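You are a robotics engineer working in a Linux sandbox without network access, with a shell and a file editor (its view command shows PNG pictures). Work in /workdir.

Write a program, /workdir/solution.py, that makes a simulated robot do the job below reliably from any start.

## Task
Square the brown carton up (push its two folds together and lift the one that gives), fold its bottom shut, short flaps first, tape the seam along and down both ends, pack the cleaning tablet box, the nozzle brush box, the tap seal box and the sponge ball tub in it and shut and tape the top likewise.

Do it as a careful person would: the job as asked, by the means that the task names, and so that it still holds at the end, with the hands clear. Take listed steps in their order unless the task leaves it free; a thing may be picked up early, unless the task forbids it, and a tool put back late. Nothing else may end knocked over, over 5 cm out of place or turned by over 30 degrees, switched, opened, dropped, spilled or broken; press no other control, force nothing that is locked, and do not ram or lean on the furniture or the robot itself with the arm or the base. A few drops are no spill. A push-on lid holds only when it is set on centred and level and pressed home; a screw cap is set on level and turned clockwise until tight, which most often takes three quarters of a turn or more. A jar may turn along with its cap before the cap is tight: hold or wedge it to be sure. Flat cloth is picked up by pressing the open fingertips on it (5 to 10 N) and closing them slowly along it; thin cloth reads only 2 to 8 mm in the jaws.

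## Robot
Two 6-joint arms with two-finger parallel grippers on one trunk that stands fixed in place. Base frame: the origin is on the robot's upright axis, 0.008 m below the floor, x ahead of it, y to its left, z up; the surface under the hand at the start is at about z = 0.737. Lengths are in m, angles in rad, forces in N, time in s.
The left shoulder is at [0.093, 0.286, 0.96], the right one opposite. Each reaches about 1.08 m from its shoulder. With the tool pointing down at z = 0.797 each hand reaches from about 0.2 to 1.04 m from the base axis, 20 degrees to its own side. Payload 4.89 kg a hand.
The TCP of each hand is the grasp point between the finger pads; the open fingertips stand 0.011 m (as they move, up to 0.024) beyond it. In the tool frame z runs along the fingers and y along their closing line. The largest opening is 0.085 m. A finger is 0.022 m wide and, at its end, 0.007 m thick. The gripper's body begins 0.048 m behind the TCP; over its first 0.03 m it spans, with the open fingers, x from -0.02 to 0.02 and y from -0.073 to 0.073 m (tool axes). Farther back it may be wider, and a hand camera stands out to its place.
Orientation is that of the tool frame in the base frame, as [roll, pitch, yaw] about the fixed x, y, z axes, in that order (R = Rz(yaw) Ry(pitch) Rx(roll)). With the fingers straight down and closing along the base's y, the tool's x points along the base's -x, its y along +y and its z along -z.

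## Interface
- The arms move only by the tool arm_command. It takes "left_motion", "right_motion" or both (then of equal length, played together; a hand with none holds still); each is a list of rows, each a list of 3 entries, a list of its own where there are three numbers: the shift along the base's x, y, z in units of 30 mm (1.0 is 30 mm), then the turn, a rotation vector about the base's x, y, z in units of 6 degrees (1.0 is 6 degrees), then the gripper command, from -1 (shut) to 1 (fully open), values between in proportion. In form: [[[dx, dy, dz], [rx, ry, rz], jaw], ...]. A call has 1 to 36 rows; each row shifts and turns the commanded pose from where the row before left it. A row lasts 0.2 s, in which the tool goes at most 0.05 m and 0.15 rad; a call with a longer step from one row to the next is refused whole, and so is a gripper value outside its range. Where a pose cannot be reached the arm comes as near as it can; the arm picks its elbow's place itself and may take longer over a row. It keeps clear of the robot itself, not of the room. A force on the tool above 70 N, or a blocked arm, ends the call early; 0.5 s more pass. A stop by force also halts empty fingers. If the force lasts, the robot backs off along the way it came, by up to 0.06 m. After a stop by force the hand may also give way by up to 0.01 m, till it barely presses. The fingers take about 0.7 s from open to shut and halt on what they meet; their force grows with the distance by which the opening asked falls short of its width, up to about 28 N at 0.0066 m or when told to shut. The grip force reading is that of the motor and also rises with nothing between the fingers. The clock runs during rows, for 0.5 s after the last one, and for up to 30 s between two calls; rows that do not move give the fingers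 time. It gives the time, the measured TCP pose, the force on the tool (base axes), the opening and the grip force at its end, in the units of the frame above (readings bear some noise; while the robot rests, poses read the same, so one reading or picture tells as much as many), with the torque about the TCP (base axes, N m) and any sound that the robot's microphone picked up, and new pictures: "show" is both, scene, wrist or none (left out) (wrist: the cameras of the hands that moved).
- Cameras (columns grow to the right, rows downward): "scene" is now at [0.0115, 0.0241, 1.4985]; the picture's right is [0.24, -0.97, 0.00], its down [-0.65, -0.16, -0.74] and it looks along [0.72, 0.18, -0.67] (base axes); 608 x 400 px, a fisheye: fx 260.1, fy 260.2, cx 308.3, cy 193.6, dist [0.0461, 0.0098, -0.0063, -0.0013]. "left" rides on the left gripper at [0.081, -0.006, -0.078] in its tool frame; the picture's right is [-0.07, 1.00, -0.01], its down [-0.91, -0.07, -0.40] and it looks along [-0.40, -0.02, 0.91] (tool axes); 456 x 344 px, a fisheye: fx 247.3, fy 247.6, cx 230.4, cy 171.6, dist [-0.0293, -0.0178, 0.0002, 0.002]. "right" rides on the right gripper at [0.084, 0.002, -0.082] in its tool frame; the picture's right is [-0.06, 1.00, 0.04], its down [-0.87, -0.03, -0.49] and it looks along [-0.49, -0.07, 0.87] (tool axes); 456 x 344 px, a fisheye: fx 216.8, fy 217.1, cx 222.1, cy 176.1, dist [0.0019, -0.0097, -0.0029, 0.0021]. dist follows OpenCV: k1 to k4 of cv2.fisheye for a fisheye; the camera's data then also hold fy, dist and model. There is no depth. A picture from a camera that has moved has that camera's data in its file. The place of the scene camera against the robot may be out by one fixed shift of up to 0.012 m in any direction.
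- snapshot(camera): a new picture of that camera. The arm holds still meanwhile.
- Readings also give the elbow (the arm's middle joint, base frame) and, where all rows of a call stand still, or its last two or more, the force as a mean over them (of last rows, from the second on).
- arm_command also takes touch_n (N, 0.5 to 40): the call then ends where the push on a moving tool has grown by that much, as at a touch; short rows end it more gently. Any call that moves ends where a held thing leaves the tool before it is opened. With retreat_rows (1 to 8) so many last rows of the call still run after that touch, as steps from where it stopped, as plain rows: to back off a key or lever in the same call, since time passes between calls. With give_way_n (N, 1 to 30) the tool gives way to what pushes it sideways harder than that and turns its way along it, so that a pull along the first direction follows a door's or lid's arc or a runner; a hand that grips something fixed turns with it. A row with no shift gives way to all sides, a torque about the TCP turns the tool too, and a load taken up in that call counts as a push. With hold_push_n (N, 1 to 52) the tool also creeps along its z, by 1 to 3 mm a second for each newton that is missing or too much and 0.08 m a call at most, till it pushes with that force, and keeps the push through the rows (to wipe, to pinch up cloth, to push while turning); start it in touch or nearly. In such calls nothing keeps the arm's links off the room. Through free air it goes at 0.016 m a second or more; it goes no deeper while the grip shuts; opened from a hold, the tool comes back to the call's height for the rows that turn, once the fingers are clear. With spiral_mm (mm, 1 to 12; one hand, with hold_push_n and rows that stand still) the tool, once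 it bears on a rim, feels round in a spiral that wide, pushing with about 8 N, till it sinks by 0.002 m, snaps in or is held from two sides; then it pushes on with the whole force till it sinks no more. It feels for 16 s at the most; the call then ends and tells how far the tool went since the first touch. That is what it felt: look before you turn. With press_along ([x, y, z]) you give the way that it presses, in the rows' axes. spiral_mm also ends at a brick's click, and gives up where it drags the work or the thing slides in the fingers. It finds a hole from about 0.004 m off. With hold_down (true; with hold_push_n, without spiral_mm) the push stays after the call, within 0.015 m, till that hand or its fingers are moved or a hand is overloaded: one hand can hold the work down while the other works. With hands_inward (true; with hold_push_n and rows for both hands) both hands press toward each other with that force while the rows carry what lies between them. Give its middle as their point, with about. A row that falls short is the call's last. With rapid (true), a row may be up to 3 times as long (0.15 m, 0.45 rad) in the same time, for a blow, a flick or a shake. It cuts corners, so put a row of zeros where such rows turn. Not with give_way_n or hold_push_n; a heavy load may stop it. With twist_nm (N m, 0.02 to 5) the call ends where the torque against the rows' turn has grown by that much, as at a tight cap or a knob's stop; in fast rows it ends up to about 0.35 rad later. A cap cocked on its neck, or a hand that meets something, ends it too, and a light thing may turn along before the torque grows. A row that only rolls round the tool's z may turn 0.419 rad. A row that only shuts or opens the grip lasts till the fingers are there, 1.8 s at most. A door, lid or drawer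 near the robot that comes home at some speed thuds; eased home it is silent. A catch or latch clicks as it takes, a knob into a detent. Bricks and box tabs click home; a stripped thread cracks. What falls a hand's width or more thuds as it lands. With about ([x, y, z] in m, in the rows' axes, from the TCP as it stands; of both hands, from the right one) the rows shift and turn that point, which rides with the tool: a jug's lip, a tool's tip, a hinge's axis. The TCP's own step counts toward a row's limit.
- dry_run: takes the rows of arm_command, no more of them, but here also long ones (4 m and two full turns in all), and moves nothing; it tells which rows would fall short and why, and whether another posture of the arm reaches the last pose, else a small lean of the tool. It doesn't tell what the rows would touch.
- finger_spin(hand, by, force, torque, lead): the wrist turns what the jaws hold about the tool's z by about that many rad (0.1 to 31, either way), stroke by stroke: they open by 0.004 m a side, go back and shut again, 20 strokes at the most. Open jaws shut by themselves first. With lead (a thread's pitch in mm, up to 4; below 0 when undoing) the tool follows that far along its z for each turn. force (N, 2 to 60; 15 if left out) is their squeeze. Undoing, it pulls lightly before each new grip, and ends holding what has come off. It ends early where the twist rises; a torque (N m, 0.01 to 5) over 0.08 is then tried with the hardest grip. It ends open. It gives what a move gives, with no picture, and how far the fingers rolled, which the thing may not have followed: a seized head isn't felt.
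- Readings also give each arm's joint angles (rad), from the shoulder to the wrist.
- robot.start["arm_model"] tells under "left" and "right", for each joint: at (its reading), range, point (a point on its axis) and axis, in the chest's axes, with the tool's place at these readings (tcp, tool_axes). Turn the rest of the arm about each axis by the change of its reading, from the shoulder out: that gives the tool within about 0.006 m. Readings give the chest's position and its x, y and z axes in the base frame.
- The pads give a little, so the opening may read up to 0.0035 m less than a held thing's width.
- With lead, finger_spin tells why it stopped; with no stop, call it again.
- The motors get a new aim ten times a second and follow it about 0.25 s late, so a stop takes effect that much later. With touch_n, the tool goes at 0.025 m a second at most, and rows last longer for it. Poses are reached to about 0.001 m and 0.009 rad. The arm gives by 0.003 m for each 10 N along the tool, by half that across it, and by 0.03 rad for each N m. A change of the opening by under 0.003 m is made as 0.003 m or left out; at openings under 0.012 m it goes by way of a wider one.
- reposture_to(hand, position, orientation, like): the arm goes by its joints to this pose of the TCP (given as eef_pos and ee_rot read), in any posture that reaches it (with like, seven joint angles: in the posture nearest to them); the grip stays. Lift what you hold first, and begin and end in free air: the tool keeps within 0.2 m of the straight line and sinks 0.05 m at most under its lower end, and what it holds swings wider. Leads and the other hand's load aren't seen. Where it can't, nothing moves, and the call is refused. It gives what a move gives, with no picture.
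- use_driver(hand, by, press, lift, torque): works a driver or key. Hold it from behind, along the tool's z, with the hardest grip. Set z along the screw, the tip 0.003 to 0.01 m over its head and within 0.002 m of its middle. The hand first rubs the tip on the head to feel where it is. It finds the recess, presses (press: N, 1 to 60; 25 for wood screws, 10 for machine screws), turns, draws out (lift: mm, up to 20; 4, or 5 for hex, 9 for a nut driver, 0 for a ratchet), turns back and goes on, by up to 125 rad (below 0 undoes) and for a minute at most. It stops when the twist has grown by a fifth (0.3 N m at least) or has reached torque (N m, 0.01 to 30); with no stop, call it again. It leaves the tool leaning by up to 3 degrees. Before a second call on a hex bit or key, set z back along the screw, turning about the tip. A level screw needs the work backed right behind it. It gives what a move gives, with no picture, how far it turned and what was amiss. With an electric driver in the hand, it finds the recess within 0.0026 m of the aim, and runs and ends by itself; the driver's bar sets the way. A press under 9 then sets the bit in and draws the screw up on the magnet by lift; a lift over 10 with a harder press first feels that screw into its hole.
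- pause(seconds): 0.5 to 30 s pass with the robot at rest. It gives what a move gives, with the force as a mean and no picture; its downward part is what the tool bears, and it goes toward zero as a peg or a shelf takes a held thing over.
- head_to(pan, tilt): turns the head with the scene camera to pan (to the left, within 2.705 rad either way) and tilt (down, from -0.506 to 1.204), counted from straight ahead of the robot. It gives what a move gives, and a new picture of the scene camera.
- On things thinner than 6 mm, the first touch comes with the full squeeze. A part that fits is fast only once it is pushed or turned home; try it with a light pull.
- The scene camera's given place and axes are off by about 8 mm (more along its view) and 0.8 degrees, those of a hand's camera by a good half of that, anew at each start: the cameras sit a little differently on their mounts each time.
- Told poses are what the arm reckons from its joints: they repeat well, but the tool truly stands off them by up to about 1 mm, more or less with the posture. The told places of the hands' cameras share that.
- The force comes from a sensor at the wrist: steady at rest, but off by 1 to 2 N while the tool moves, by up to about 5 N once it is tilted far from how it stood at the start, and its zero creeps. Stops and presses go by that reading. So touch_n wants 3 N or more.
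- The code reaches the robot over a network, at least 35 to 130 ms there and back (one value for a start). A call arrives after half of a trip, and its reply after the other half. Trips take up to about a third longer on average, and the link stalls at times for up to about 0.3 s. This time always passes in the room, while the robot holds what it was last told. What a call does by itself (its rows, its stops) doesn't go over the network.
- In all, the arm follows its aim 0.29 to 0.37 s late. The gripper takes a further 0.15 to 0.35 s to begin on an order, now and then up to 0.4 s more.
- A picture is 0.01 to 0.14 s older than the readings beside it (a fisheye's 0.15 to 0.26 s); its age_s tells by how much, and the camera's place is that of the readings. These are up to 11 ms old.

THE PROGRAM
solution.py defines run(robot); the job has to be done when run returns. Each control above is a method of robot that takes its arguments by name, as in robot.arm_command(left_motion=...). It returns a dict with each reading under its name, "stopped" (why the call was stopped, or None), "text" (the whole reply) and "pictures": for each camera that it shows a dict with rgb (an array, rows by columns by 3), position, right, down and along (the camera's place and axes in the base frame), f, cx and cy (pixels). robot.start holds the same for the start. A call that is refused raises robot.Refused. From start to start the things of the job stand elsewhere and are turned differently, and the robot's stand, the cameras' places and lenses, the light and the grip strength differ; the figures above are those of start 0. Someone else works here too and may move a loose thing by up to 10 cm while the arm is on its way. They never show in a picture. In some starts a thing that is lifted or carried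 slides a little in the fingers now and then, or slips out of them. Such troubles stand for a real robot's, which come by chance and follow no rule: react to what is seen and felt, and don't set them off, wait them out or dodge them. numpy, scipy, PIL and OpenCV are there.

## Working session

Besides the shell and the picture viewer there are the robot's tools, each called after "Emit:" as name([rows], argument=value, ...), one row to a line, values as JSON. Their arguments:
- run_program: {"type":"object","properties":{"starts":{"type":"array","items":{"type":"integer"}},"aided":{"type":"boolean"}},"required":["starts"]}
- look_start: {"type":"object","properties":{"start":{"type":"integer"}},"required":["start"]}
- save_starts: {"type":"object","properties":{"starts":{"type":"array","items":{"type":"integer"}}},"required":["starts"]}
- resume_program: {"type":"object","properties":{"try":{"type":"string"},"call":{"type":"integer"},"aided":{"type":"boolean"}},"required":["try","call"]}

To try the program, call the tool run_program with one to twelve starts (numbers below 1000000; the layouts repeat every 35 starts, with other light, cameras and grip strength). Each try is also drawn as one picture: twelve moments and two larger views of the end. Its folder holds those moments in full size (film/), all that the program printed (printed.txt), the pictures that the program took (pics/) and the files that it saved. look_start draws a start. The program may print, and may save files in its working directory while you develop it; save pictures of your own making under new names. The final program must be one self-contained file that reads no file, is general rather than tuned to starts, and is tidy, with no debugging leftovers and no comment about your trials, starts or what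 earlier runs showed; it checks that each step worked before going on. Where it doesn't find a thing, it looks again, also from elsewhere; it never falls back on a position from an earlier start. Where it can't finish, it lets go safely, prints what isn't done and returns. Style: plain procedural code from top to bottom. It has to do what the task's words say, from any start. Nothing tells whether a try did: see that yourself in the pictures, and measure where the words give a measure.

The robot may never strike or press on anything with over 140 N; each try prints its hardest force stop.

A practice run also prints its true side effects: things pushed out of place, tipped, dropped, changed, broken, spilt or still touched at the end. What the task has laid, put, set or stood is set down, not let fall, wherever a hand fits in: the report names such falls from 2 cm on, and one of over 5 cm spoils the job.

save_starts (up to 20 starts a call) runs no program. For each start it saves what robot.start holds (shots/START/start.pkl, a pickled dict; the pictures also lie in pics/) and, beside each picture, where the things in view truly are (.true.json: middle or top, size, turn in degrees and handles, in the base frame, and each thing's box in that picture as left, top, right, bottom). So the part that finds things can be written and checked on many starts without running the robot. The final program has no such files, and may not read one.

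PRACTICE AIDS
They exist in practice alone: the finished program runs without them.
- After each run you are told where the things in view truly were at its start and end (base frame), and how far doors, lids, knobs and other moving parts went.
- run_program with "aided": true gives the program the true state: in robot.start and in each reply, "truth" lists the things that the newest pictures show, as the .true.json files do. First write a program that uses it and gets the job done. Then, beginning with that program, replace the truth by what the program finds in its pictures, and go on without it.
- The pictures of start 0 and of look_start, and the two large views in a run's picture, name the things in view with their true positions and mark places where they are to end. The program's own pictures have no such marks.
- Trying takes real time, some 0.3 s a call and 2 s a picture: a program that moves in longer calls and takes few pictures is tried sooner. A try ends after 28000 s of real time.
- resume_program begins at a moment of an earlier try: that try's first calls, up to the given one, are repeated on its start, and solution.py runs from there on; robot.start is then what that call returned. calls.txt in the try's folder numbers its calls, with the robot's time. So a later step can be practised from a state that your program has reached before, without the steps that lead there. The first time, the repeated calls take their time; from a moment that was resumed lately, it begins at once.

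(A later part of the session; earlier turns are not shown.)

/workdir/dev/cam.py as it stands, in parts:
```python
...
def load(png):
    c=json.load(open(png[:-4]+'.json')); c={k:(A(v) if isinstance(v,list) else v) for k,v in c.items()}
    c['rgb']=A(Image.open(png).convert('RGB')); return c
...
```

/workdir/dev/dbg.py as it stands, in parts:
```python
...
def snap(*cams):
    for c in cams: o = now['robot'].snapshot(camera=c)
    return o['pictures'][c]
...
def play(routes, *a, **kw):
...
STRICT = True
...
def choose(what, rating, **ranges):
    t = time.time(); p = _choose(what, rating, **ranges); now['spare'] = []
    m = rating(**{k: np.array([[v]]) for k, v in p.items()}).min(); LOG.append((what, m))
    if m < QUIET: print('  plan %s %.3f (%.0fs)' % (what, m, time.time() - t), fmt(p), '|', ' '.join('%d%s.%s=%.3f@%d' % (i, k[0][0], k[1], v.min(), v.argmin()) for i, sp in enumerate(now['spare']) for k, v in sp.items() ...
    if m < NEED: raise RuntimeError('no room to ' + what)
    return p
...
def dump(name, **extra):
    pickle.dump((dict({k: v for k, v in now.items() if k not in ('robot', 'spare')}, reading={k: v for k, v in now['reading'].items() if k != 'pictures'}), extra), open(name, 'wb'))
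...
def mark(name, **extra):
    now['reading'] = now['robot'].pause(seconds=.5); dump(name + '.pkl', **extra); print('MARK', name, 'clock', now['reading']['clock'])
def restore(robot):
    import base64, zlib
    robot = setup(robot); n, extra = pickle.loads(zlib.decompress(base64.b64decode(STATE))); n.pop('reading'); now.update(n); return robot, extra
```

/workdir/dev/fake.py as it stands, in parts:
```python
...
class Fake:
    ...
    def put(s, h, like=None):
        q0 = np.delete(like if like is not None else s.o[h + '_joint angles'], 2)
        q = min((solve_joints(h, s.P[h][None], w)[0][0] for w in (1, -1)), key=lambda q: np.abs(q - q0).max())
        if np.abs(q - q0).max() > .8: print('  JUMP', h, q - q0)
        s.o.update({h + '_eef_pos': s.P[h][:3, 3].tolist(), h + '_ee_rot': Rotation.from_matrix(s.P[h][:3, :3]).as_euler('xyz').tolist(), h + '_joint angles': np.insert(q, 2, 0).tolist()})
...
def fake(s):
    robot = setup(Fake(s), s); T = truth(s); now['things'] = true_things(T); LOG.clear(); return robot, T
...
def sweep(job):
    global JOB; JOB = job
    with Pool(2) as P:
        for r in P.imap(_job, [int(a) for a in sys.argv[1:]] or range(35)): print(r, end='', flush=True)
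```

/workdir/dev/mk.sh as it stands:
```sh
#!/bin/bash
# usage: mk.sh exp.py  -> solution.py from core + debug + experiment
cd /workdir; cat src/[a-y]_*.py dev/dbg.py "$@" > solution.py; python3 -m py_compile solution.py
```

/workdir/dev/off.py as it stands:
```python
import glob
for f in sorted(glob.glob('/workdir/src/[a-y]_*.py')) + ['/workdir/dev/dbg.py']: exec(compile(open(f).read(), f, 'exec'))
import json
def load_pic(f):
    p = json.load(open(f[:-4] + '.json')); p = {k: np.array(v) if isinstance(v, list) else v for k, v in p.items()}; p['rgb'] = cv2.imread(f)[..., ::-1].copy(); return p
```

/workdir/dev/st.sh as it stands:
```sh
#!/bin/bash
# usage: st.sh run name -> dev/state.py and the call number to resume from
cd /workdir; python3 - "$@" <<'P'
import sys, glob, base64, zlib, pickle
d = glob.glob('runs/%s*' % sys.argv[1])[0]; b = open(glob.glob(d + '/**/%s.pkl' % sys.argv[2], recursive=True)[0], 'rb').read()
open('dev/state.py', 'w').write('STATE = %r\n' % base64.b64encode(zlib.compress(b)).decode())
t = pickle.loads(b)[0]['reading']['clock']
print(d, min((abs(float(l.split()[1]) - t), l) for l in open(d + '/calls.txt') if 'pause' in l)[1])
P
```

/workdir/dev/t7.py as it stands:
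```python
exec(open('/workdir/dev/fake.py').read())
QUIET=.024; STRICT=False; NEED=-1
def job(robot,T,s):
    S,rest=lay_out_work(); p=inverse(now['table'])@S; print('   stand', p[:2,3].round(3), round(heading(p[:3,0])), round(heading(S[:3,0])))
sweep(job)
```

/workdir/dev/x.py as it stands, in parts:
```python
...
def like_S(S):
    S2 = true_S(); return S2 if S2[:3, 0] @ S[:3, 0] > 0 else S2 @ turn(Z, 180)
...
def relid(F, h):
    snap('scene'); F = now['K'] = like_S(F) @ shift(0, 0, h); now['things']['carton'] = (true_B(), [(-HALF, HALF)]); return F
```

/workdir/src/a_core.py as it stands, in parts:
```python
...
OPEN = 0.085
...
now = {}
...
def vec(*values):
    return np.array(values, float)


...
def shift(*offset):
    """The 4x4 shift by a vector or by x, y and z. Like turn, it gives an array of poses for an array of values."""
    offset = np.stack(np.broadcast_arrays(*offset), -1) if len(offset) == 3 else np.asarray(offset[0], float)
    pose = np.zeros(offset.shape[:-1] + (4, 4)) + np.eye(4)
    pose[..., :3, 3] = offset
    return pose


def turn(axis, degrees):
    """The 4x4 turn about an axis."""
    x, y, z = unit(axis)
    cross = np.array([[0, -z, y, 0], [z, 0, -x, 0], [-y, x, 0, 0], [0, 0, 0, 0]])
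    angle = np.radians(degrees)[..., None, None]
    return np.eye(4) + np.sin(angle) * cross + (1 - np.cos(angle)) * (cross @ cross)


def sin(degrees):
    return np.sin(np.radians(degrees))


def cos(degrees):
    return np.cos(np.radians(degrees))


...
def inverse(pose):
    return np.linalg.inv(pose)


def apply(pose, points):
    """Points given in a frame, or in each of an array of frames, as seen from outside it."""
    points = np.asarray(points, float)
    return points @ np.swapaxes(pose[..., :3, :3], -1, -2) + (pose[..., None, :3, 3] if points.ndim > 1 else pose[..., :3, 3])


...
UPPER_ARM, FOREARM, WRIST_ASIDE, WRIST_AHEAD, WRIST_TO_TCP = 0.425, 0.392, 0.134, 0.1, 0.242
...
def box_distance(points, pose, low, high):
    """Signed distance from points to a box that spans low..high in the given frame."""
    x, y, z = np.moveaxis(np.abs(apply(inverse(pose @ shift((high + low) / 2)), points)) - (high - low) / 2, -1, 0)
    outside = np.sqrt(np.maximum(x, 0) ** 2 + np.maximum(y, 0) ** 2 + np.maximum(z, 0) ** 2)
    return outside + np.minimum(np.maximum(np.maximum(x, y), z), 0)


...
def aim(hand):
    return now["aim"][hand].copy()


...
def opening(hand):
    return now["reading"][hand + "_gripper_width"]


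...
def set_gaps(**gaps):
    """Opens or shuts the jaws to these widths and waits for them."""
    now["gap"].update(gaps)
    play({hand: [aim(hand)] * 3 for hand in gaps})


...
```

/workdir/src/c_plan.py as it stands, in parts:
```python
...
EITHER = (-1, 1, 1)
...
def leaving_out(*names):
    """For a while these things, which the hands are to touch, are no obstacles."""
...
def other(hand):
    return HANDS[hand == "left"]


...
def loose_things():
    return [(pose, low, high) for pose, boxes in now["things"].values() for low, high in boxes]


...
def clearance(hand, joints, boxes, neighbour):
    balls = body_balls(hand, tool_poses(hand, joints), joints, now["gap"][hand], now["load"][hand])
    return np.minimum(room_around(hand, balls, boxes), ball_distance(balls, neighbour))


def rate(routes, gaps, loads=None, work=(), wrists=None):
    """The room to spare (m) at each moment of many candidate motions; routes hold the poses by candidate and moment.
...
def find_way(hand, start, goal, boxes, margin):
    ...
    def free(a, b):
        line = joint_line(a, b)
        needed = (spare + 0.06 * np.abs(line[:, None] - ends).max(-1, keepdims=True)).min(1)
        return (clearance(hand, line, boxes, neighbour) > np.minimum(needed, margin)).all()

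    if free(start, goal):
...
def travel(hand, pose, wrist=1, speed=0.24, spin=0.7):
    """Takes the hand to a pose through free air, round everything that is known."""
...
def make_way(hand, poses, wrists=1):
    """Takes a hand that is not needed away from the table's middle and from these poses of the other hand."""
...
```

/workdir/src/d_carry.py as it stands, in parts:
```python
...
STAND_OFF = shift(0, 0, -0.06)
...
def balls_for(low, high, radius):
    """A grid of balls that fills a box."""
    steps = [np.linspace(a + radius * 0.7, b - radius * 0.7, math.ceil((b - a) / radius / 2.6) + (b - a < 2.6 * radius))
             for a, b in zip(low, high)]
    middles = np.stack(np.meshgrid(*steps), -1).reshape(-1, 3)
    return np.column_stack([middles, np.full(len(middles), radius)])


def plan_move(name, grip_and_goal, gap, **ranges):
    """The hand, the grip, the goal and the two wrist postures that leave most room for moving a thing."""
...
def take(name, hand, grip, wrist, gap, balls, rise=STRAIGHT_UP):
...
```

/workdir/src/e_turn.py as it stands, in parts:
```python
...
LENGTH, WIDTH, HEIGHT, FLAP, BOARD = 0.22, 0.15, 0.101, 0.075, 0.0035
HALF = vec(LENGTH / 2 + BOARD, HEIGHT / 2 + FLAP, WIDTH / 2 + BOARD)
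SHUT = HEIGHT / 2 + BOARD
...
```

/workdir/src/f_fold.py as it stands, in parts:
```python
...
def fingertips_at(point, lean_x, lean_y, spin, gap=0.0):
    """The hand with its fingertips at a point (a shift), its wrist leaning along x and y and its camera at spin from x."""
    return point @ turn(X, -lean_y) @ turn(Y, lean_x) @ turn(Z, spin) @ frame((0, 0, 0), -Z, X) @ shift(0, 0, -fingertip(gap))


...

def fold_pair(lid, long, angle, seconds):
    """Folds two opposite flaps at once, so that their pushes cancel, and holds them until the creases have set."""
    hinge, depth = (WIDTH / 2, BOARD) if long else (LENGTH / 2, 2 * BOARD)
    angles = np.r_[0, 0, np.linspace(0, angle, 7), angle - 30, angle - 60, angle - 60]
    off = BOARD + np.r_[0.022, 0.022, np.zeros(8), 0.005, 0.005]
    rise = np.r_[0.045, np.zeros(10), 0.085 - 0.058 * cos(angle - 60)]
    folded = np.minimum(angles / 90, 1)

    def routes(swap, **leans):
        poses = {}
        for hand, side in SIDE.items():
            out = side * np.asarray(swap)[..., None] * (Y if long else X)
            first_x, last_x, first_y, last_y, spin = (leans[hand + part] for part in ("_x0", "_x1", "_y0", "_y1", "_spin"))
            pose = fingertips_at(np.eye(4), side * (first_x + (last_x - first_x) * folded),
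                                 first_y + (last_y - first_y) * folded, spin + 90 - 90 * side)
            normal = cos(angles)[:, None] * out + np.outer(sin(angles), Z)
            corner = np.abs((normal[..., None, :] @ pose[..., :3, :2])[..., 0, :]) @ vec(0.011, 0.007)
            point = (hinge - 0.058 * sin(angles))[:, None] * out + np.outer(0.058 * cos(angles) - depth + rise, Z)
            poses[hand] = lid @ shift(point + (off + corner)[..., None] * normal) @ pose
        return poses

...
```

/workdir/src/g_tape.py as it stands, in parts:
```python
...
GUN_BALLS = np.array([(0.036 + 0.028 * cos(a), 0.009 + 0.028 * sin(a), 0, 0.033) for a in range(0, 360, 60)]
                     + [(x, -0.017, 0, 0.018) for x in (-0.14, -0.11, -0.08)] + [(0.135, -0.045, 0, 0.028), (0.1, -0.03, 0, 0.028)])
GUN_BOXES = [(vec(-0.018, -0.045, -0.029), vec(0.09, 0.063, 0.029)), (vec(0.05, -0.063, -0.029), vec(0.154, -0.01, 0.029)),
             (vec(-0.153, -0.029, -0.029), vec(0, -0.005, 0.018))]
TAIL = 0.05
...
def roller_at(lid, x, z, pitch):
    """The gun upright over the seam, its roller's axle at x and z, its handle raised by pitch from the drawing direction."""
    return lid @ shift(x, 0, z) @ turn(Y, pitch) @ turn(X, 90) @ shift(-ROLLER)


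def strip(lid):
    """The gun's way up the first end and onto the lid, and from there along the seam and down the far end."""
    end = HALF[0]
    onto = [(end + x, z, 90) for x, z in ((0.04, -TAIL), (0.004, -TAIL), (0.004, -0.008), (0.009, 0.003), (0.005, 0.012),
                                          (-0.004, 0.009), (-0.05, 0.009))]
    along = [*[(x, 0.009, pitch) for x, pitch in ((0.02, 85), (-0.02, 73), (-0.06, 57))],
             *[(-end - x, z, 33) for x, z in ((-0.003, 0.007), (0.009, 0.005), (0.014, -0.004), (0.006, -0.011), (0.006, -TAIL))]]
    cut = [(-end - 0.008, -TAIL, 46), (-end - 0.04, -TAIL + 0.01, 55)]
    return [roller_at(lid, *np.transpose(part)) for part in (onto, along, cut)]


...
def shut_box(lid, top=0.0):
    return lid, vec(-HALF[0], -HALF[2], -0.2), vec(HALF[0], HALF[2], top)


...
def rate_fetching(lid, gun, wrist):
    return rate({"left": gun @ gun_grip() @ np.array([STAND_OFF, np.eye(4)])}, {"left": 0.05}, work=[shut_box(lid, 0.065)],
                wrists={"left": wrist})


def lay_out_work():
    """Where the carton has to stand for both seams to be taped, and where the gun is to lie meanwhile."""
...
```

View /workdir/dev/v.png

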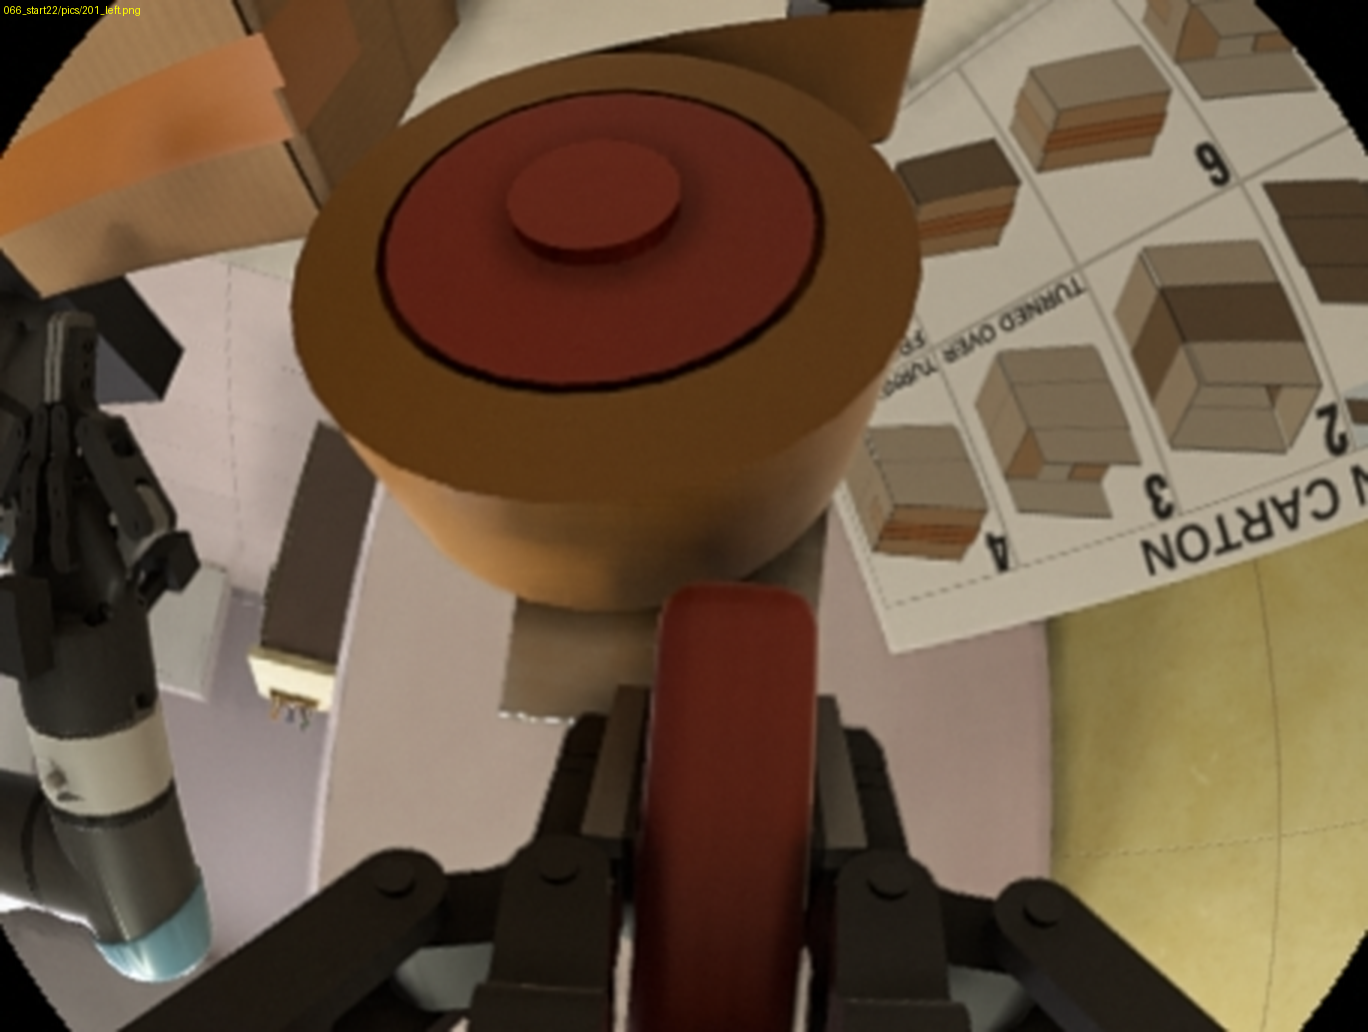

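View /workdir/runs/066_start22/film.png

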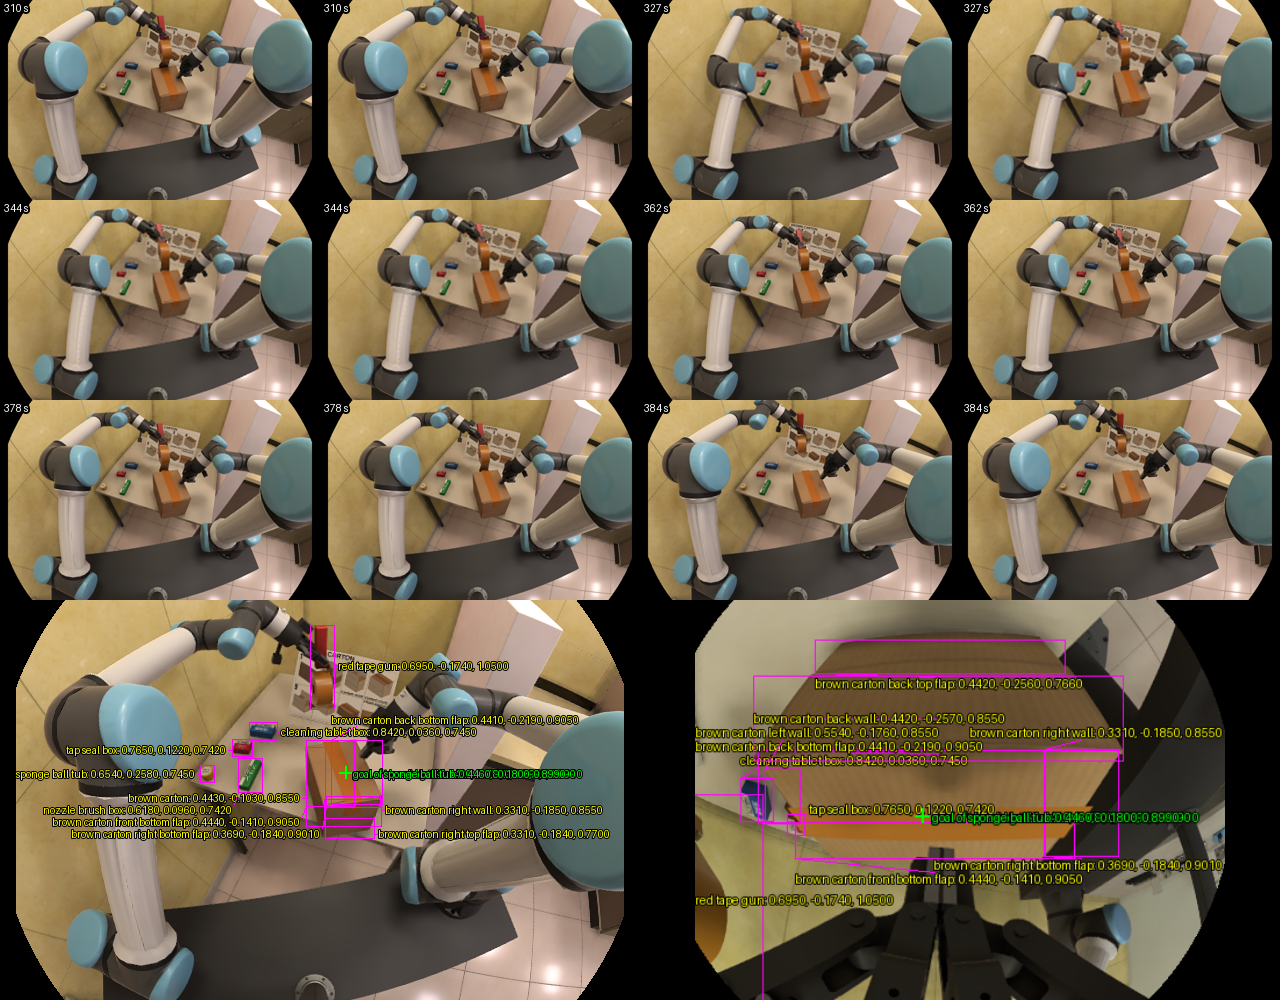

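```bash
cd /workdir && export OMP_NUM_THREADS=1 OPENBLAS_NUM_THREADS=1
python3 - <<'P'
import re
s=open('src/g_tape.py').read()
old=s[s.index("    along = [*[(x, 0.009, pitch)"):s.index("    return [roller_at(lid, *np.transpose(part))")]
new='''    along = [*[(x, 0.009, pitch) for x, pitch in ((0.02, 87), (-0.02, 77), (-0.06, 63))],
             *[(-end - x, z, 42) for x, z in ((-0.005, 0.007), (0.003, 0.007), (0.012, 0.006), (0.018, -0.003), (0.005, -0.003),
                                              (0.018, -0.003), (0.018, -0.015), (0.005, -0.015), (0.005, -TAIL))]]
    cut = [(-end - 0.006, -TAIL, 54), (-end - 0.04, -TAIL + 0.01, 60)]
'''
open('src/g_tape.py','w').write(s.replace(old,new))
P
sed -i 's/QUIET=.024/QUIET=.022/; s/; p=inverse.*$//' dev/t7.py; time python3 dev/t7.py | tr '\n' ' ' | sed 's/  plan/\n  plan/g'
```

```text
 0 12 40 (5s) 
  plan work on the carton 0.013 (5s) x=0.11 y=0.30 yaw=-121 ahead=-0.04 ahead=-12 aside=0.07 aside=-35 aside=17 aside=121 | 0b.arms=0.013@2 1b.arms=0.017@2 2r.reach=0.021@0 2b.arms=0.013@2 3b.arms=0.017@2  1 34 25 (5s)  2 40 40 (5s)  3 20 40 (5s) 
  plan work on the carton 0.021 (5s) x=0.11 y=0.30 yaw=-123 ahead=-0.08 ahead=-8 aside=-0.04 aside=-4 aside=17 aside=97 | 0b.arms=0.021@2 1b.arms=0.022@3 2r.reach=0.023@0 2b.arms=0.021@2 3b.arms=0.022@3  4 40 40 (5s)  5 32 40 (5s)  6 35 40 (5s)  7 34 40 (5s)  8 34 40 (5s)  9 38 39 (5s) 10 24 40 (5s) 11 38 40 (5s) 12 39 40 (5s) 13 38 40 (5s) 14 31 40 (5s) 15 26 40 (5s) 16 37 40 (5s) 17 35 40 (5s) 18 36 40 (5s) 19 39 40 (5s) 20 37 40 (5s) 21 30 40 (5s) 22 15 18 (5s) 
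  plan work on the carton 0.015 (5s) x=0.11 y=0.30 yaw=-145 ahead=-0.06 ahead=-12 aside=-0.03 aside=-32 aside=29 aside=89 | 1l.room=0.015@7 3l.room=0.015@7 3l.reach=0.020@7 3l.joints=0.019@7 
  plan lay the gun ready 0.019 (0s) x=0.13 y=0.08 yaw=-22 wrist=1 | 0l.room=0.019@1 0l.work=0.019@1 0l.joints=0.022@1 23 35 40 (5s) 24 39 40 (5s) 25 30 40 (5s) 26 39 40 (5s) 27 36 39 (5s) 28 29 40 (5s) 29 40 40 (5s) 30 25 40 (5s) 31 40 40 (5s) 32 31 40 (5s) 33 40 35 (5s) 34 33 40 (5s) 
real	1m31.041s
user	2m26.321s
sys	0m25.600s
```

```bash
cd /workdir && export OMP_NUM_THREADS=1 OPENBLAS_NUM_THREADS=1 && cat > src/h_upright.py <<'P'


TALL = HALF[1] + SHUT


def stand_upright(lid, stand):
    """Turns the carton over by a corner of a top flap. The other hand holds it while a finger pushes the next flap aside."""
    def grip_and_goal(end, flank, long, camera, slant, about):
        inward = np.where(long > 0, 90 + 90 * end, -90 * flank)
        corner = shift(end * (LENGTH / 2 + (long < 0) * BOARD / 2), flank * (WIDTH / 2 + (long > 0) * BOARD / 2), 0.03 - TALL)
        return (corner @ turn(Z, inward) @ turn(Y, 90 + slant) @ turn(Z, 90 + 90 * camera),
                stand @ turn(Z, 90 - 90 * about) @ turn(X, 180))

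    def holding(x, y, lean_x, lean_y, spin):
        return fingertips_at(lid @ shift(x, y, vec(0.06, 0.005, -0.006)), lean_x, lean_y, spin)

    low, high = -vec(HALF[0], HALF[2], TALL), vec(HALF[0], HALF[2], 0)
    now["things"]["carton"] = lid, [(low, high)]
    hand, grip, goal, wrists = plan_move("carton", grip_and_goal, 0.03, end=EITHER, flank=EITHER, long=EITHER, camera=EITHER,
                                         about=EITHER, slant=(0, 15, 35))
    helper, (x, y) = other(hand), grip[:2, 3] * 0.6
    now["gap"].update({hand: 0.03, helper: 0})
    with leaving_out("carton"):
        entry = lid @ grip @ np.array([STAND_OFF, np.eye(4)])
        above, _, down = holding(**choose(
            "hold the carton", lambda **settings: rate({hand: entry, helper: holding(**settings)[:, :2]}, now["gap"],
                                                       work=[(lid, low, high)], wrists={hand: wrists[0]}),
            x=(x - 0.035, x, x + 0.035), y=(y - 0.02, y, y + 0.02), lean_x=(-35, 0, 35), lean_y=(-35, 0, 35), spin=(-180, 0, 180)))
    travel(hand, entry[0], wrists[0])
    travel(helper, above)
    play({helper: [down]}, speed=0.05)
    play({hand: entry[1:]}, speed=0.03)
    set_gaps(**{hand: 0})
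    play({helper: [above]}, speed=0.08)
    make_way(helper, [entry[1], goal @ grip], wrists)
    del now["things"]["carton"]
    now["load"][hand] = inverse(grip), balls_for(low, high, 0.025)
    play({hand: [shift(0, 0, 0.06) @ entry[1]]}, speed=0.1)
    put("carton", hand, goal, wrists[1], 0.03, [(low, high)])
P
cat > dev/t9.py <<'P'
exec(open('/workdir/dev/fake.py').read())
QUIET=.022; STRICT=False; NEED=-1
import os
def laid(s):
    f='/tmp/laid%d.pkl'%s
    if not os.path.exists(f): pickle.dump(lay_out_work(),open(f,'wb'))
    return pickle.load(open(f,'rb'))
def job(robot,T,s):
    global QUIET
    QUIET=0; S,rest=laid(s); now['things']['gun']=rest,GUN_BOXES; QUIET=.05
    stand_upright(S@shift(0,0,TALL),S)
sweep(job)
P
time python3 dev/t9.py | grep -v 'plan hold\|plan make' | cut -c1-220
```

```text
 0 12 40 36 38 40 (6s)
  plan move the carton 0.037 (0s) side=-1 first=-1 last=1 end=-1 flank=-1 long=-1 camer=1 about=-1 slant=17 | 2r.room=-0.077@1 2r.reach=-0.251@0 2r.joints=0.008@0 3r.room=-0.048@1 3r.reach=-0.050@0 3r.joints=0.008@0
 1 34 25 28 40 28 40 (7s)
  plan move the carton 0.028 (0s) side=-1 first=1 last=-1 end=1 flank=-1 long=-1 camer=1 about=-1 slant=17 | 0l.room=0.029@1 0l.joints=0.028@0 0l.wrist=0.033@1 1l.work=0.035@0 1l.wrist=0.033@1 2r.room=0.027@0 3r.room=-0.
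 2 40 40 28 40 28 40 (7s)
  plan move the carton 0.029 (0s) side=-1 first=1 last=-1 end=1 flank=-1 long=-1 camer=1 about=-1 slant=16 | 0l.joints=0.029@0 0l.wrist=0.031@1 1l.work=0.036@0 1l.wrist=0.031@1 2r.room=0.004@0 2r.reach=0.032@0 3r.room=0.
 3 20 40 34 40 38 40 (6s)
  plan move the carton 0.035 (0s) side=-1 first=-1 last=1 end=-1 flank=-1 long=-1 camer=1 about=-1 slant=18 | 2r.room=-0.077@1 2r.reach=-0.256@0 2r.joints=0.008@0 3r.room=-0.047@1 3r.reach=-0.060@0 3r.joints=0.008@0
 4 40 40 34 40 35 40 (6s)
  plan move the carton 0.035 (0s) side=-1 first=-1 last=1 end=-1 flank=-1 long=-1 camer=1 about=-1 slant=31 | 2r.room=-0.057@0 2r.reach=-0.039@0 2r.joints=0.008@0 3r.room=-0.020@1
 5 32 40 2 40 2 (6s)
  plan move the carton 0.003 (0s) side=-1 first=1 last=1 end=1 flank=1 long=-1 camer=1 about=1 slant=21 | 0l.things=0.003@1 1l.room=0.003@0 2r.things=0.003@1 3r.room=-0.045@1 3r.shoulder=-0.061@0 3r.reach=-0.160@0 3r.joi
  way left 0.035 None 0.0s [-0.58 -0.36  2.03  1.67  1.57 -0.58] [ 0.84  0.91  1.36  1.11  2.03 -0.19] [ 0.091 -0.004] [ 7 46]
  way left 0.018 None 0.0s [-0.58 -0.36  2.03  1.67  1.57 -0.58] [ 0.84  0.91  1.36  1.11  2.03 -0.19] [ 0.091 -0.004] [ 7 46]
  FAIL the left hand has no free way to where it has to go ['job:11', 'stand_upright:29', 'travel:207']
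 6 35 40 35 40 31 40 (6s)
  plan move the carton 0.035 (0s) side=-1 first=-1 last=1 end=-1 flank=-1 long=-1 camer=1 about=-1 slant=35 | 2r.room=-0.045@0 2r.reach=-0.068@0 2r.joints=0.008@0 3r.room=-0.035@1 3r.work=0.034@1
 7 34 40 34 40 33 40 (6s)
  plan move the carton 0.035 (0s) side=-1 first=-1 last=1 end=-1 flank=-1 long=-1 camer=1 about=-1 slant=34 | 2r.room=-0.054@0 2r.reach=-0.046@0 2r.joints=0.008@0 3r.room=-0.028@1
 8 34 40 35 40 38 40 (7s)
  plan move the carton 0.036 (0s) side=-1 first=1 last=1 end=-1 flank=-1 long=-1 camer=1 about=-1 slant=19 | 2r.room=0.011@1 2r.reach=-0.075@0 2r.joints=0.008@0 3r.room=-0.033@1 3r.reach=-0.037@0 3r.joints=0.008@0
 9 38 39 32 40 37 40 (6s)
  plan move the carton 0.033 (0s) side=-1 first=-1 last=1 end=1 flank=-1 long=-1 camer=1 about=-1 slant=24 | 2r.room=-0.017@0 2r.joints=-0.018@1 2r.leaps=-0.820@1 3r.room=-0.080@1 3r.reach=-0.032@0 3r.joints=0.008@0
10 24 40 -9 40 21 40 (7s)
  plan move the carton -0.009 (0s) side=-1 first=1 last=1 end=-1 flank=-1 long=-1 camer=1 about=-1 slant=12 | 1l.room=-0.009@0 1l.joints=-0.009@1 2r.reach=-0.217@0 3r.room=-0.012@1 3r.shoulder=-0.113@0 3r.reach=-0.141@0
  FAIL the left hand cannot reach where it has to go ['job:11', 'stand_upright:39', 'put:51', 'travel:203']
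11 38 40 33 40 38 40 (7s)
  plan move the carton 0.034 (0s) side=-1 first=-1 last=-1 end=1 flank=-1 long=-1 camer=1 about=-1 slant=16 | 2r.room=-0.048@0 2r.joints=0.009@1 3r.room=0.004@0 3r.work=-0.008@1 3r.joints=-0.006@1
  [1] model: ['right part 0.001']
12 39 40 36 40 37 40 (7s)
  plan move the carton 0.037 (0s) side=-1 first=-1 last=1 end=-1 flank=-1 long=-1 camer=1 about=-1 slant=23 | 2r.room=-0.083@0 2r.reach=-0.133@0 2r.joints=0.008@0 3r.room=-0.020@0 3r.joints=0.021@1
13 38 40 33 40 38 40 (7s)
  plan move the carton 0.034 (0s) side=-1 first=-1 last=-1 end=1 flank=-1 long=-1 camer=1 about=-1 slant=16 | 2r.room=-0.041@0 2r.joints=0.010@1 3r.room=0.000@1 3r.work=-0.005@1 3r.joints=-0.005@1
  [1] model: ['right part 0.011']
14 31 40 32 40 38 40 (6s)
  plan move the carton 0.033 (0s) side=-1 first=-1 last=-1 end=1 flank=-1 long=-1 camer=1 about=-1 slant=16 | 2r.room=-0.039@0 2r.joints=0.006@1 3r.room=-0.004@0 3r.work=-0.008@1 3r.joints=-0.009@1
15 26 40 35 40 37 40 (6s)
  plan move the carton 0.036 (0s) side=-1 first=-1 last=1 end=-1 flank=-1 long=-1 camer=1 about=-1 slant=26 | 2r.room=-0.073@0 2r.reach=-0.099@0 2r.joints=0.008@0 3r.room=-0.016@1 3r.joints=0.027@1
  [1] model: ['right part -0.001']
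16 37 40 34 40 38 40 (6s)
  plan move the carton 0.034 (0s) side=-1 first=-1 last=-1 end=1 flank=-1 long=-1 camer=1 about=-1 slant=16 | 2r.room=-0.060@0 2r.joints=0.009@1 3r.room=0.011@0 3r.things=0.030@0 3r.work=-0.011@1 3r.reach=0.021@0 3r.join
  [1] model: ['right part 0.004']
17 35 40 33 40 38 40 (6s)
  plan move the carton 0.033 (0s) side=-1 first=-1 last=-1 end=1 flank=-1 long=-1 camer=1 about=-1 slant=16 | 2r.room=-0.033@0 2r.joints=-0.003@1 3r.room=-0.007@0 3r.work=-0.002@1 3r.joints=-0.008@1
18 36 40 32 40 38 40 (6s)
  plan move the carton 0.033 (0s) side=-1 first=-1 last=-1 end=1 flank=-1 long=-1 camer=1 about=-1 slant=16 | 2r.room=-0.026@0 2r.joints=0.001@1 3r.room=-0.025@1 3r.work=-0.008@1 3r.joints=-0.002@1
19 39 40 37 40 38 40 (6s)
  plan move the carton 0.037 (0s) side=-1 first=1 last=1 end=-1 flank=-1 long=-1 camer=1 about=-1 slant=20 | 2r.room=0.003@1 2r.reach=-0.080@0 2r.joints=0.008@0 3r.room=-0.038@1 3r.reach=-0.067@0 3r.joints=0.008@0
  [1] model: ['right part 0.003']
20 37 40 32 40 38 40 (6s)
  plan move the carton 0.033 (0s) side=-1 first=-1 last=-1 end=1 flank=-1 long=-1 camer=1 about=-1 slant=16 | 2r.room=-0.025@0 2r.joints=-0.008@1 3r.room=-0.022@0 3r.work=-0.009@1 3r.joints=-0.005@1
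21 30 40 31 40 38 40 (6s)
  plan move the carton 0.032 (0s) side=-1 first=1 last=-1 end=1 flank=-1 long=-1 camer=-1 about=-1 slant=19 | 3r.room=0.004@0 3r.things=0.009@0 3r.work=-0.038@0 3r.reach=-0.054@0 3r.joints=0.008@0
22 15 18 28 40 28 40 (6s)
  plan move the carton 0.029 (0s) side=1 first=1 last=1 end=-1 flank=-1 long=-1 camer=1 about=-1 slant=24 | 2r.room=0.029@0 3r.room=0.029@0
23 35 40 32 40 38 40 (6s)
  plan move the carton 0.033 (0s) side=-1 first=-1 last=-1 end=1 flank=-1 long=-1 camer=1 about=-1 slant=15 | 2r.room=-0.028@0 2r.joints=-0.011@1 3r.room=-0.017@0 3r.work=-0.007@1 3r.joints=-0.010@1
24 39 40 36 40 38 40 (7s)
  plan move the carton 0.036 (0s) side=-1 first=-1 last=1 end=-1 flank=-1 long=-1 camer=1 about=-1 slant=20 | 2r.room=-0.086@0 2r.reach=-0.108@0 2r.joints=0.005@1 3r.room=-0.005@1 3r.joints=0.018@1
25 30 40 35 40 31 40 (6s)
  plan move the carton 0.035 (0s) side=-1 first=-1 last=1 end=-1 flank=-1 long=-1 camer=1 about=-1 slant=35 | 2r.room=-0.049@0 2r.reach=-0.055@0 2r.joints=0.008@0 3r.room=-0.029@1
26 39 40 34 40 38 40 (6s)
  plan move the carton 0.035 (0s) side=-1 first=-1 last=-1 end=1 flank=-1 long=-1 camer=1 about=-1 slant=15 | 2r.room=-0.071@0 2r.work=0.035@1 2r.joints=0.012@1 3r.room=0.007@0 3r.things=0.013@0 3r.work=-0.012@1 3r.reach
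27 36 39 28 40 28 40 (6s)
  plan move the carton 0.029 (0s) side=-1 first=-1 last=1 end=1 flank=-1 long=-1 camer=1 about=-1 slant=30 | 0l.things=0.029@1 1l.work=0.029@0 2r.room=0.012@0 2r.things=0.029@1 2r.joints=-0.005@0 3r.room=-0.093@0 3r.thin
28 29 40 33 40 36 40 (6s)
  plan move the carton 0.033 (0s) side=-1 first=-1 last=1 end=1 flank=-1 long=-1 camer=1 about=-1 slant=27 | 2r.room=-0.021@0 2r.joints=-0.014@1 2r.leaps=-0.819@1 3r.room=-0.084@1 3r.reach=-0.081@0 3r.joints=0.008@0
29 40 40 35 40 38 40 (6s)
  plan move the carton 0.035 (0s) side=-1 first=1 last=-1 end=1 flank=-1 long=-1 camer=1 about=-1 slant=16 | 1l.wrist=0.035@1 2r.room=-0.016@1 2r.reach=-0.062@0 2r.joints=0.008@0 3r.room=0.007@0 3r.work=0.008@0 3r.reach=
  [1] model: ['right part 0.011']
30 25 40 32 40 38 40 (6s)
  plan move the carton 0.033 (0s) side=-1 first=-1 last=-1 end=1 flank=-1 long=-1 camer=1 about=-1 slant=16 | 2r.room=-0.037@0 2r.work=0.034@1 2r.joints=-0.009@1 3r.room=-0.001@1 3r.work=-0.002@1 3r.joints=-0.014@1
  [1] model: ['right part -0.006']
31 40 40 32 40 38 40 (6s)
  plan move the carton 0.033 (0s) side=-1 first=-1 last=-1 end=1 flank=-1 long=-1 camer=1 about=-1 slant=17 | 2r.room=-0.029@0 2r.joints=-0.004@1 3r.room=-0.009@0 3r.work=-0.013@1 3r.joints=-0.003@1
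32 31 40 35 40 36 40 (7s)
  plan move the carton 0.036 (0s) side=-1 first=-1 last=1 end=-1 flank=-1 long=-1 camer=1 about=-1 slant=28 | 2r.room=-0.066@0 2r.reach=-0.101@0 2r.joints=0.008@0 3r.room=-0.029@1 3r.joints=0.030@1
33 40 35 32 40 37 40 (6s)
  plan move the carton 0.032 (0s) side=-1 first=1 last=-1 end=1 flank=-1 long=-1 camer=1 about=-1 slant=16 | 1l.work=0.032@0 1l.wrist=0.032@1 2r.room=0.010@0 2r.reach=0.025@0 3r.room=-0.031@1 3r.work=-0.033@1 3r.reach=-0
34 33 40 32 40 37 40 (8s)
  plan move the carton 0.033 (0s) side=-1 first=-1 last=1 end=1 flank=-1 long=-1 camer=1 about=-1 slant=22 | 2r.room=-0.034@0 2r.joints=-0.007@1 3r.room=-0.077@1 3r.reach=-0.062@0 3r.joints=0.007@1
  [1] model: ['right reach -0.032', 'right lim -0.017']
  JUMP right [ 0.3079  0.3742 -0.7616  0.5174 -0.0854 -0.9526]
real	1m53.515s
user	3m9.802s
sys	0m24.489s
```

```bash
cd /workdir && export OMP_NUM_THREADS=1 OPENBLAS_NUM_THREADS=1 && python3 - <<'P'
s=open('src/c_plan.py').read()
s=s.replace("""        return (clearance(hand, line, boxes, neighbour) > np.minimum(needed, margin)).all()
""","""        slopes = np.cumsum(line[:, 1:4] * vec(1, 1, -1), 1) + vec(0, 0, np.pi / 2)
        return ((np.sin(slopes) @ vec(UPPER_ARM, FOREARM, WRIST_AHEAD) > 0.07).all()
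                and (clearance(hand, line, boxes, neighbour) > np.minimum(needed, margin)).all())
""")
open('src/c_plan.py','w').write(s)
s=open('src/f_fold.py').read()
a=s.index('def fold_pair'); b=s.index("    def routes(")
s=s[:a]+'''def fold_pair(lid, long, first, angle, seconds):
    """Bends two opposite flaps at once, so that their pushes cancel, and holds them until the creases have set.

    The fingers sweep from the first angle to the other one; angles count inward from upright."""
    hinge, depth = (WIDTH / 2, BOARD) if long else (LENGTH / 2, 2 * BOARD)
    way = np.sign(angle)
    angles = np.r_[first, first, np.linspace(0, angle, 7), 0.75 * angle, 0.5 * angle, 0.5 * angle]
    off = BOARD * (way > 0) + np.r_[np.zeros(10), 0.008, 0.008]
    rise = np.r_[0.045, np.zeros(10), 0.09 - 0.058 * cos(0.5 * angle)]
    folded = np.clip(way * angles / 90, 0, 1)

'''+s[b:]
s=s.replace("(off + corner)[..., None] * normal","way * (off + corner)[..., None] * normal")
open('src/f_fold.py','w').write(s)
P
cat > src/i_pack.py <<'P'


# ---------------------------------------------------------------- packing
# The open hand only fits in along the carton's middle, so the goods go in two stacks.

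GOODS = ("tap seal box", "cleaning tablet box", "sponge ball tub", "nozzle brush box")


def pack(name, stand, x, floor):
    """Sets one of the goods down in the carton, at x along its length and on a floor that high. Returns its top's height."""
    (low, high), = now["things"][name][1]
    gap = min(2 * high[1] + 0.02, OPEN)

    def grip_and_goal(spin, lean):
        spin = spin if name.endswith("tub") else 90 - 90 * spin
        grip = fingertips_at(turn(Z, spin) @ shift(0, 0, high[2] - 0.018), lean, 0, 0, 2 * high[1])
        return grip, stand @ shift(x, 0, floor + high[2]) @ turn(Z, 180 * (x > 0) - spin)

    hand, grip, goal, wrists = plan_move(name, grip_and_goal, gap, lean=(4, 7, 12) if x > 0 else (-8, 0, 6),
                                         spin=(-180, 0, 180) if name.endswith("tub") else EITHER)
    take(name, hand, grip, wrists[0], gap, balls_for(low, high, 0.015))
    put(name, hand, goal, wrists[1], opening(hand) + 0.01, [(low, high)], np.outer([0.21 - floor], Z))
    play({hand: [shift(0, 0, 0.21 - floor) @ goal @ grip]}, speed=0.08)
    del now["things"][name]
    return floor + 2 * high[2]
P
dev/st.sh 066 cut; cat > dev/e9.py <<'P'
def run(robot):
    robot, x = restore(robot); F, grip = x['F'], x['grip']; rest = shift(.48, -.425, .757) @ turn(Z, -30)
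    make_way('right', [rest @ grip @ STAND_OFF, aim('left')]); put('gun', 'left', rest, 1, .05, GUN_BOXES)
    F = relid(F, TALL); S = F @ shift(-.045, 0, -TALL); mark('taped', F=F, S=S)
    stand_upright(F, S); snap('scene'); angles(); print(inverse(S) @ like_S(S)); mark('up', S=S)
P
dev/mk.sh dev/x.py dev/state.py dev/e9.py
```

```text
runs/066_start22 161 381.3 s pause
```

Emit:
resume_program(try="066_start22", call=161, aided=true)

```text
start 22: the program crashed; ended at 388 s after 1 calls; force stops 0; side effects: parcel gun is still touched; picture: runs/067_start22/film.png
truly, at the start (base frame, m): brown carton middle [0.558, -0.098, 0.73], turned -117.0 degrees; cleaning tablet box middle [0.842, 0.036, 0.745], turned 64.0 degrees; brown carton inside top [0.518, -0.078, 0.807], turned -117.0 degrees; nozzle brush box middle [0.618, 0.096, 0.742], turned 154.0 degrees; tap seal box middle [0.765, 0.122, 0.742], turned 70.0 degrees; sponge ball tub middle [0.654, 0.258, 0.745], turned -111.0 degrees; brown carton back top flap middle [0.569, -0.272, 0.739], turned to 0.0 degrees (shut 90.0, open 0.0); brown carton front top flap middle [0.637, -0.138, 0.73], turned to 0.0 degrees (shut 90.0, open 0.0); brown carton left top flap middle [0.65, -0.105, 0.737], turned to 0.0 degrees (shut 90.0, open 0.0); brown carton back wall middle [0.49, -0.232, 0.739], turned to 178.0 degrees (shut 90.0, open 0.0); brown carton left wall middle [0.574, -0.067, 0.737], turned to 2.0 degrees (shut 90.0, open 0.0); brown carton back bottom flap middle [0.411, -0.192, 0.739], turned to 0.0 degrees (shut 90.0, open 0.0); brown carton front bottom flap middle [0.479, -0.058, 0.73], turned to 0.0 degrees (shut 90.0, open 0.0); brown carton left bottom flap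 middle [0.498, -0.028, 0.737], turned to 0.0 degrees (shut 90.0, open 0.0); carton leaflet middle [0.908, -0.309, 0.861], turned -123.0 degrees; red tape gun middle [0.48, -0.425, 0.757], turned -30.0 degrees
truly, at the end (base frame, m): brown carton middle [0.443, -0.103, 0.855], turned -178.0 degrees; cleaning tablet box middle [0.842, 0.036, 0.745], turned 64.0 degrees; brown carton inside top [0.446, -0.18, 0.899], turned -178.0 degrees; nozzle brush box middle [0.618, 0.096, 0.742], turned 154.0 degrees; tap seal box middle [0.765, 0.122, 0.742], turned 70.0 degrees; sponge ball tub middle [0.654, 0.258, 0.745], turned -111.0 degrees; red tape gun middle [0.607, -0.177, 1.138], turned -180.0 degrees; brown carton left bottom flap middle [0.516, -0.176, 0.901], turned to 90.1 degrees (shut 90.0, open 0.0); brown carton right bottom flap middle [0.369, -0.184, 0.901], turned to 90.4 degrees (shut 90.0, open 0.0); brown carton back bottom flap middle [0.441, -0.219, 0.905], turned to 90.3 degrees (shut 90.0, open 0.0); brown carton front bottom flap middle [0.444, -0.141, 0.905], turned to 90.2 degrees (shut 90.0, open 0.0); brown carton left wall middle [0.554, -0.176, 0.855], turned to 87.5 degrees (shut 90.0, open 0.0); brown carton right wall middle [0.331, -0.185, 0.855], turned to 87.5 degrees (shut 90.0, open 0.0); brown carton left top flap middle [0.554, -0.176, 0.77], turned to -0.0 degrees (shut 90.0, open 0.0)
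truly, parts that move: brown carton back top flap turns from 90 (shut) to 0 (open) degrees: 0 at the start, 0 to 1 on the way, 1 at the end; brown carton front top flap turns from 90 (shut) to 0 (open) degrees: 0 at the start, 0 to 0 on the way, 0 at the end; brown carton left top flap turns from 90 (shut) to 0 (open) degrees: 0 at the start, 0 to 0 on the way, -0 at the end; brown carton back wall turns from 90 (shut) to 0 (open) degrees: 178 at the start, 92.5 to 178 on the way, 92.5 at the end; brown carton left wall turns from 90 (shut) to 0 (open) degrees: 2 at the start, 2 to 87.5 on the way, 87.5 at the end; brown carton back bottom flap turns from 90 (shut) to 0 (open) degrees: 0 at the start, 0 to 90.3 on the way, 90.3 at the end; brown carton front bottom flap turns from 90 (shut) to 0 (open) degrees: 0 at the start, 0 to 90.3 on the way, 90.2 at the end; brown carton left bottom flap turns from 90 (shut) to 0 (open) degrees: 0 at the start, 0 to 90.2 on the way, 90.1 at the end
  way left 0.035 None 0.0s [ 0.41  0.66  0.81  1.6   0.72 -0.93] [ 1.12  1.09  1.13  2.91  1.97 -2.69] [ 0.018 -0.1  ] [58 22]
  way left 0.018 None 0.0s [ 0.41  0.66  0.81  1.6   0.72 -0.93] [ 1.12  1.09  1.13  2.91  1.97 -2.69] [ 0.018 -0.1  ] [58 22]
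Traceback (most recent call last):
  File "solution.py", line 1173, in run
    make_way('right', [rest @ grip @ STAND_OFF, aim('left')]); put('gun', 'left', rest, 1, .05, GUN_BOXES)
                                                               ~~~^^^^^^^^^^^^^^^^^^^^^^^^^^^^^^^^^^^^^^^^
  File "solution.py", line 707, in put
    travel(hand, shift(rise[-1]) @ pose, wrist, speed=0.2, spin=0.6)
    ~~~~~~^^^^^^^^^^^^^^^^^^^^^^^^^^^^^^^^^^^^^^^^^^^^^^^^^^^^^^^^^^
  File "solution.py", line 590, in travel
    raise RuntimeError(f"the {hand} hand has no free way to where it has to go")
RuntimeError: the left hand has no free way to where it has to go
```

```bash
cd /workdir && cat > dev/e9.py <<'P'
def run(robot):
    robot, x = restore(robot); F, grip = x['F'], x['grip']
    place = lambda x, y, yaw: now['table'] @ shift(x, y, .029) @ turn(Z, yaw)
    def rt(**s):
        m = apply(place(**s), GUN_BALLS[:, :3])
        return np.hstack([(box_distance(m, *b) - GUN_BALLS[:, 3]).min(-1) for b in loose_things()] + [rate_fetching(F, place(**s), 1), (box_distance(m, *shut_box(F)) - .13).min(-1)])
    rest = place(**choose('rest', rt, x=(.1, .35, .6), y=(.1, .5, .8), yaw=(-150, -60, 30))); print((inverse(now['table']) @ rest)[:3, 3])
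    make_way('right', [rest @ grip @ STAND_OFF, aim('left')]); put('gun', 'left', rest, 1, .05, GUN_BOXES)
    F = relid(F, TALL); S = F @ shift(-.03, 0, -TALL); mark('taped', F=F, S=S)
    stand_upright(F, S); snap('scene'); angles(); print(inverse(S) @ like_S(S)); mark('up', S=S)
P
dev/mk.sh dev/x.py dev/state.py dev/e9.py
```

```text
(no output)
```

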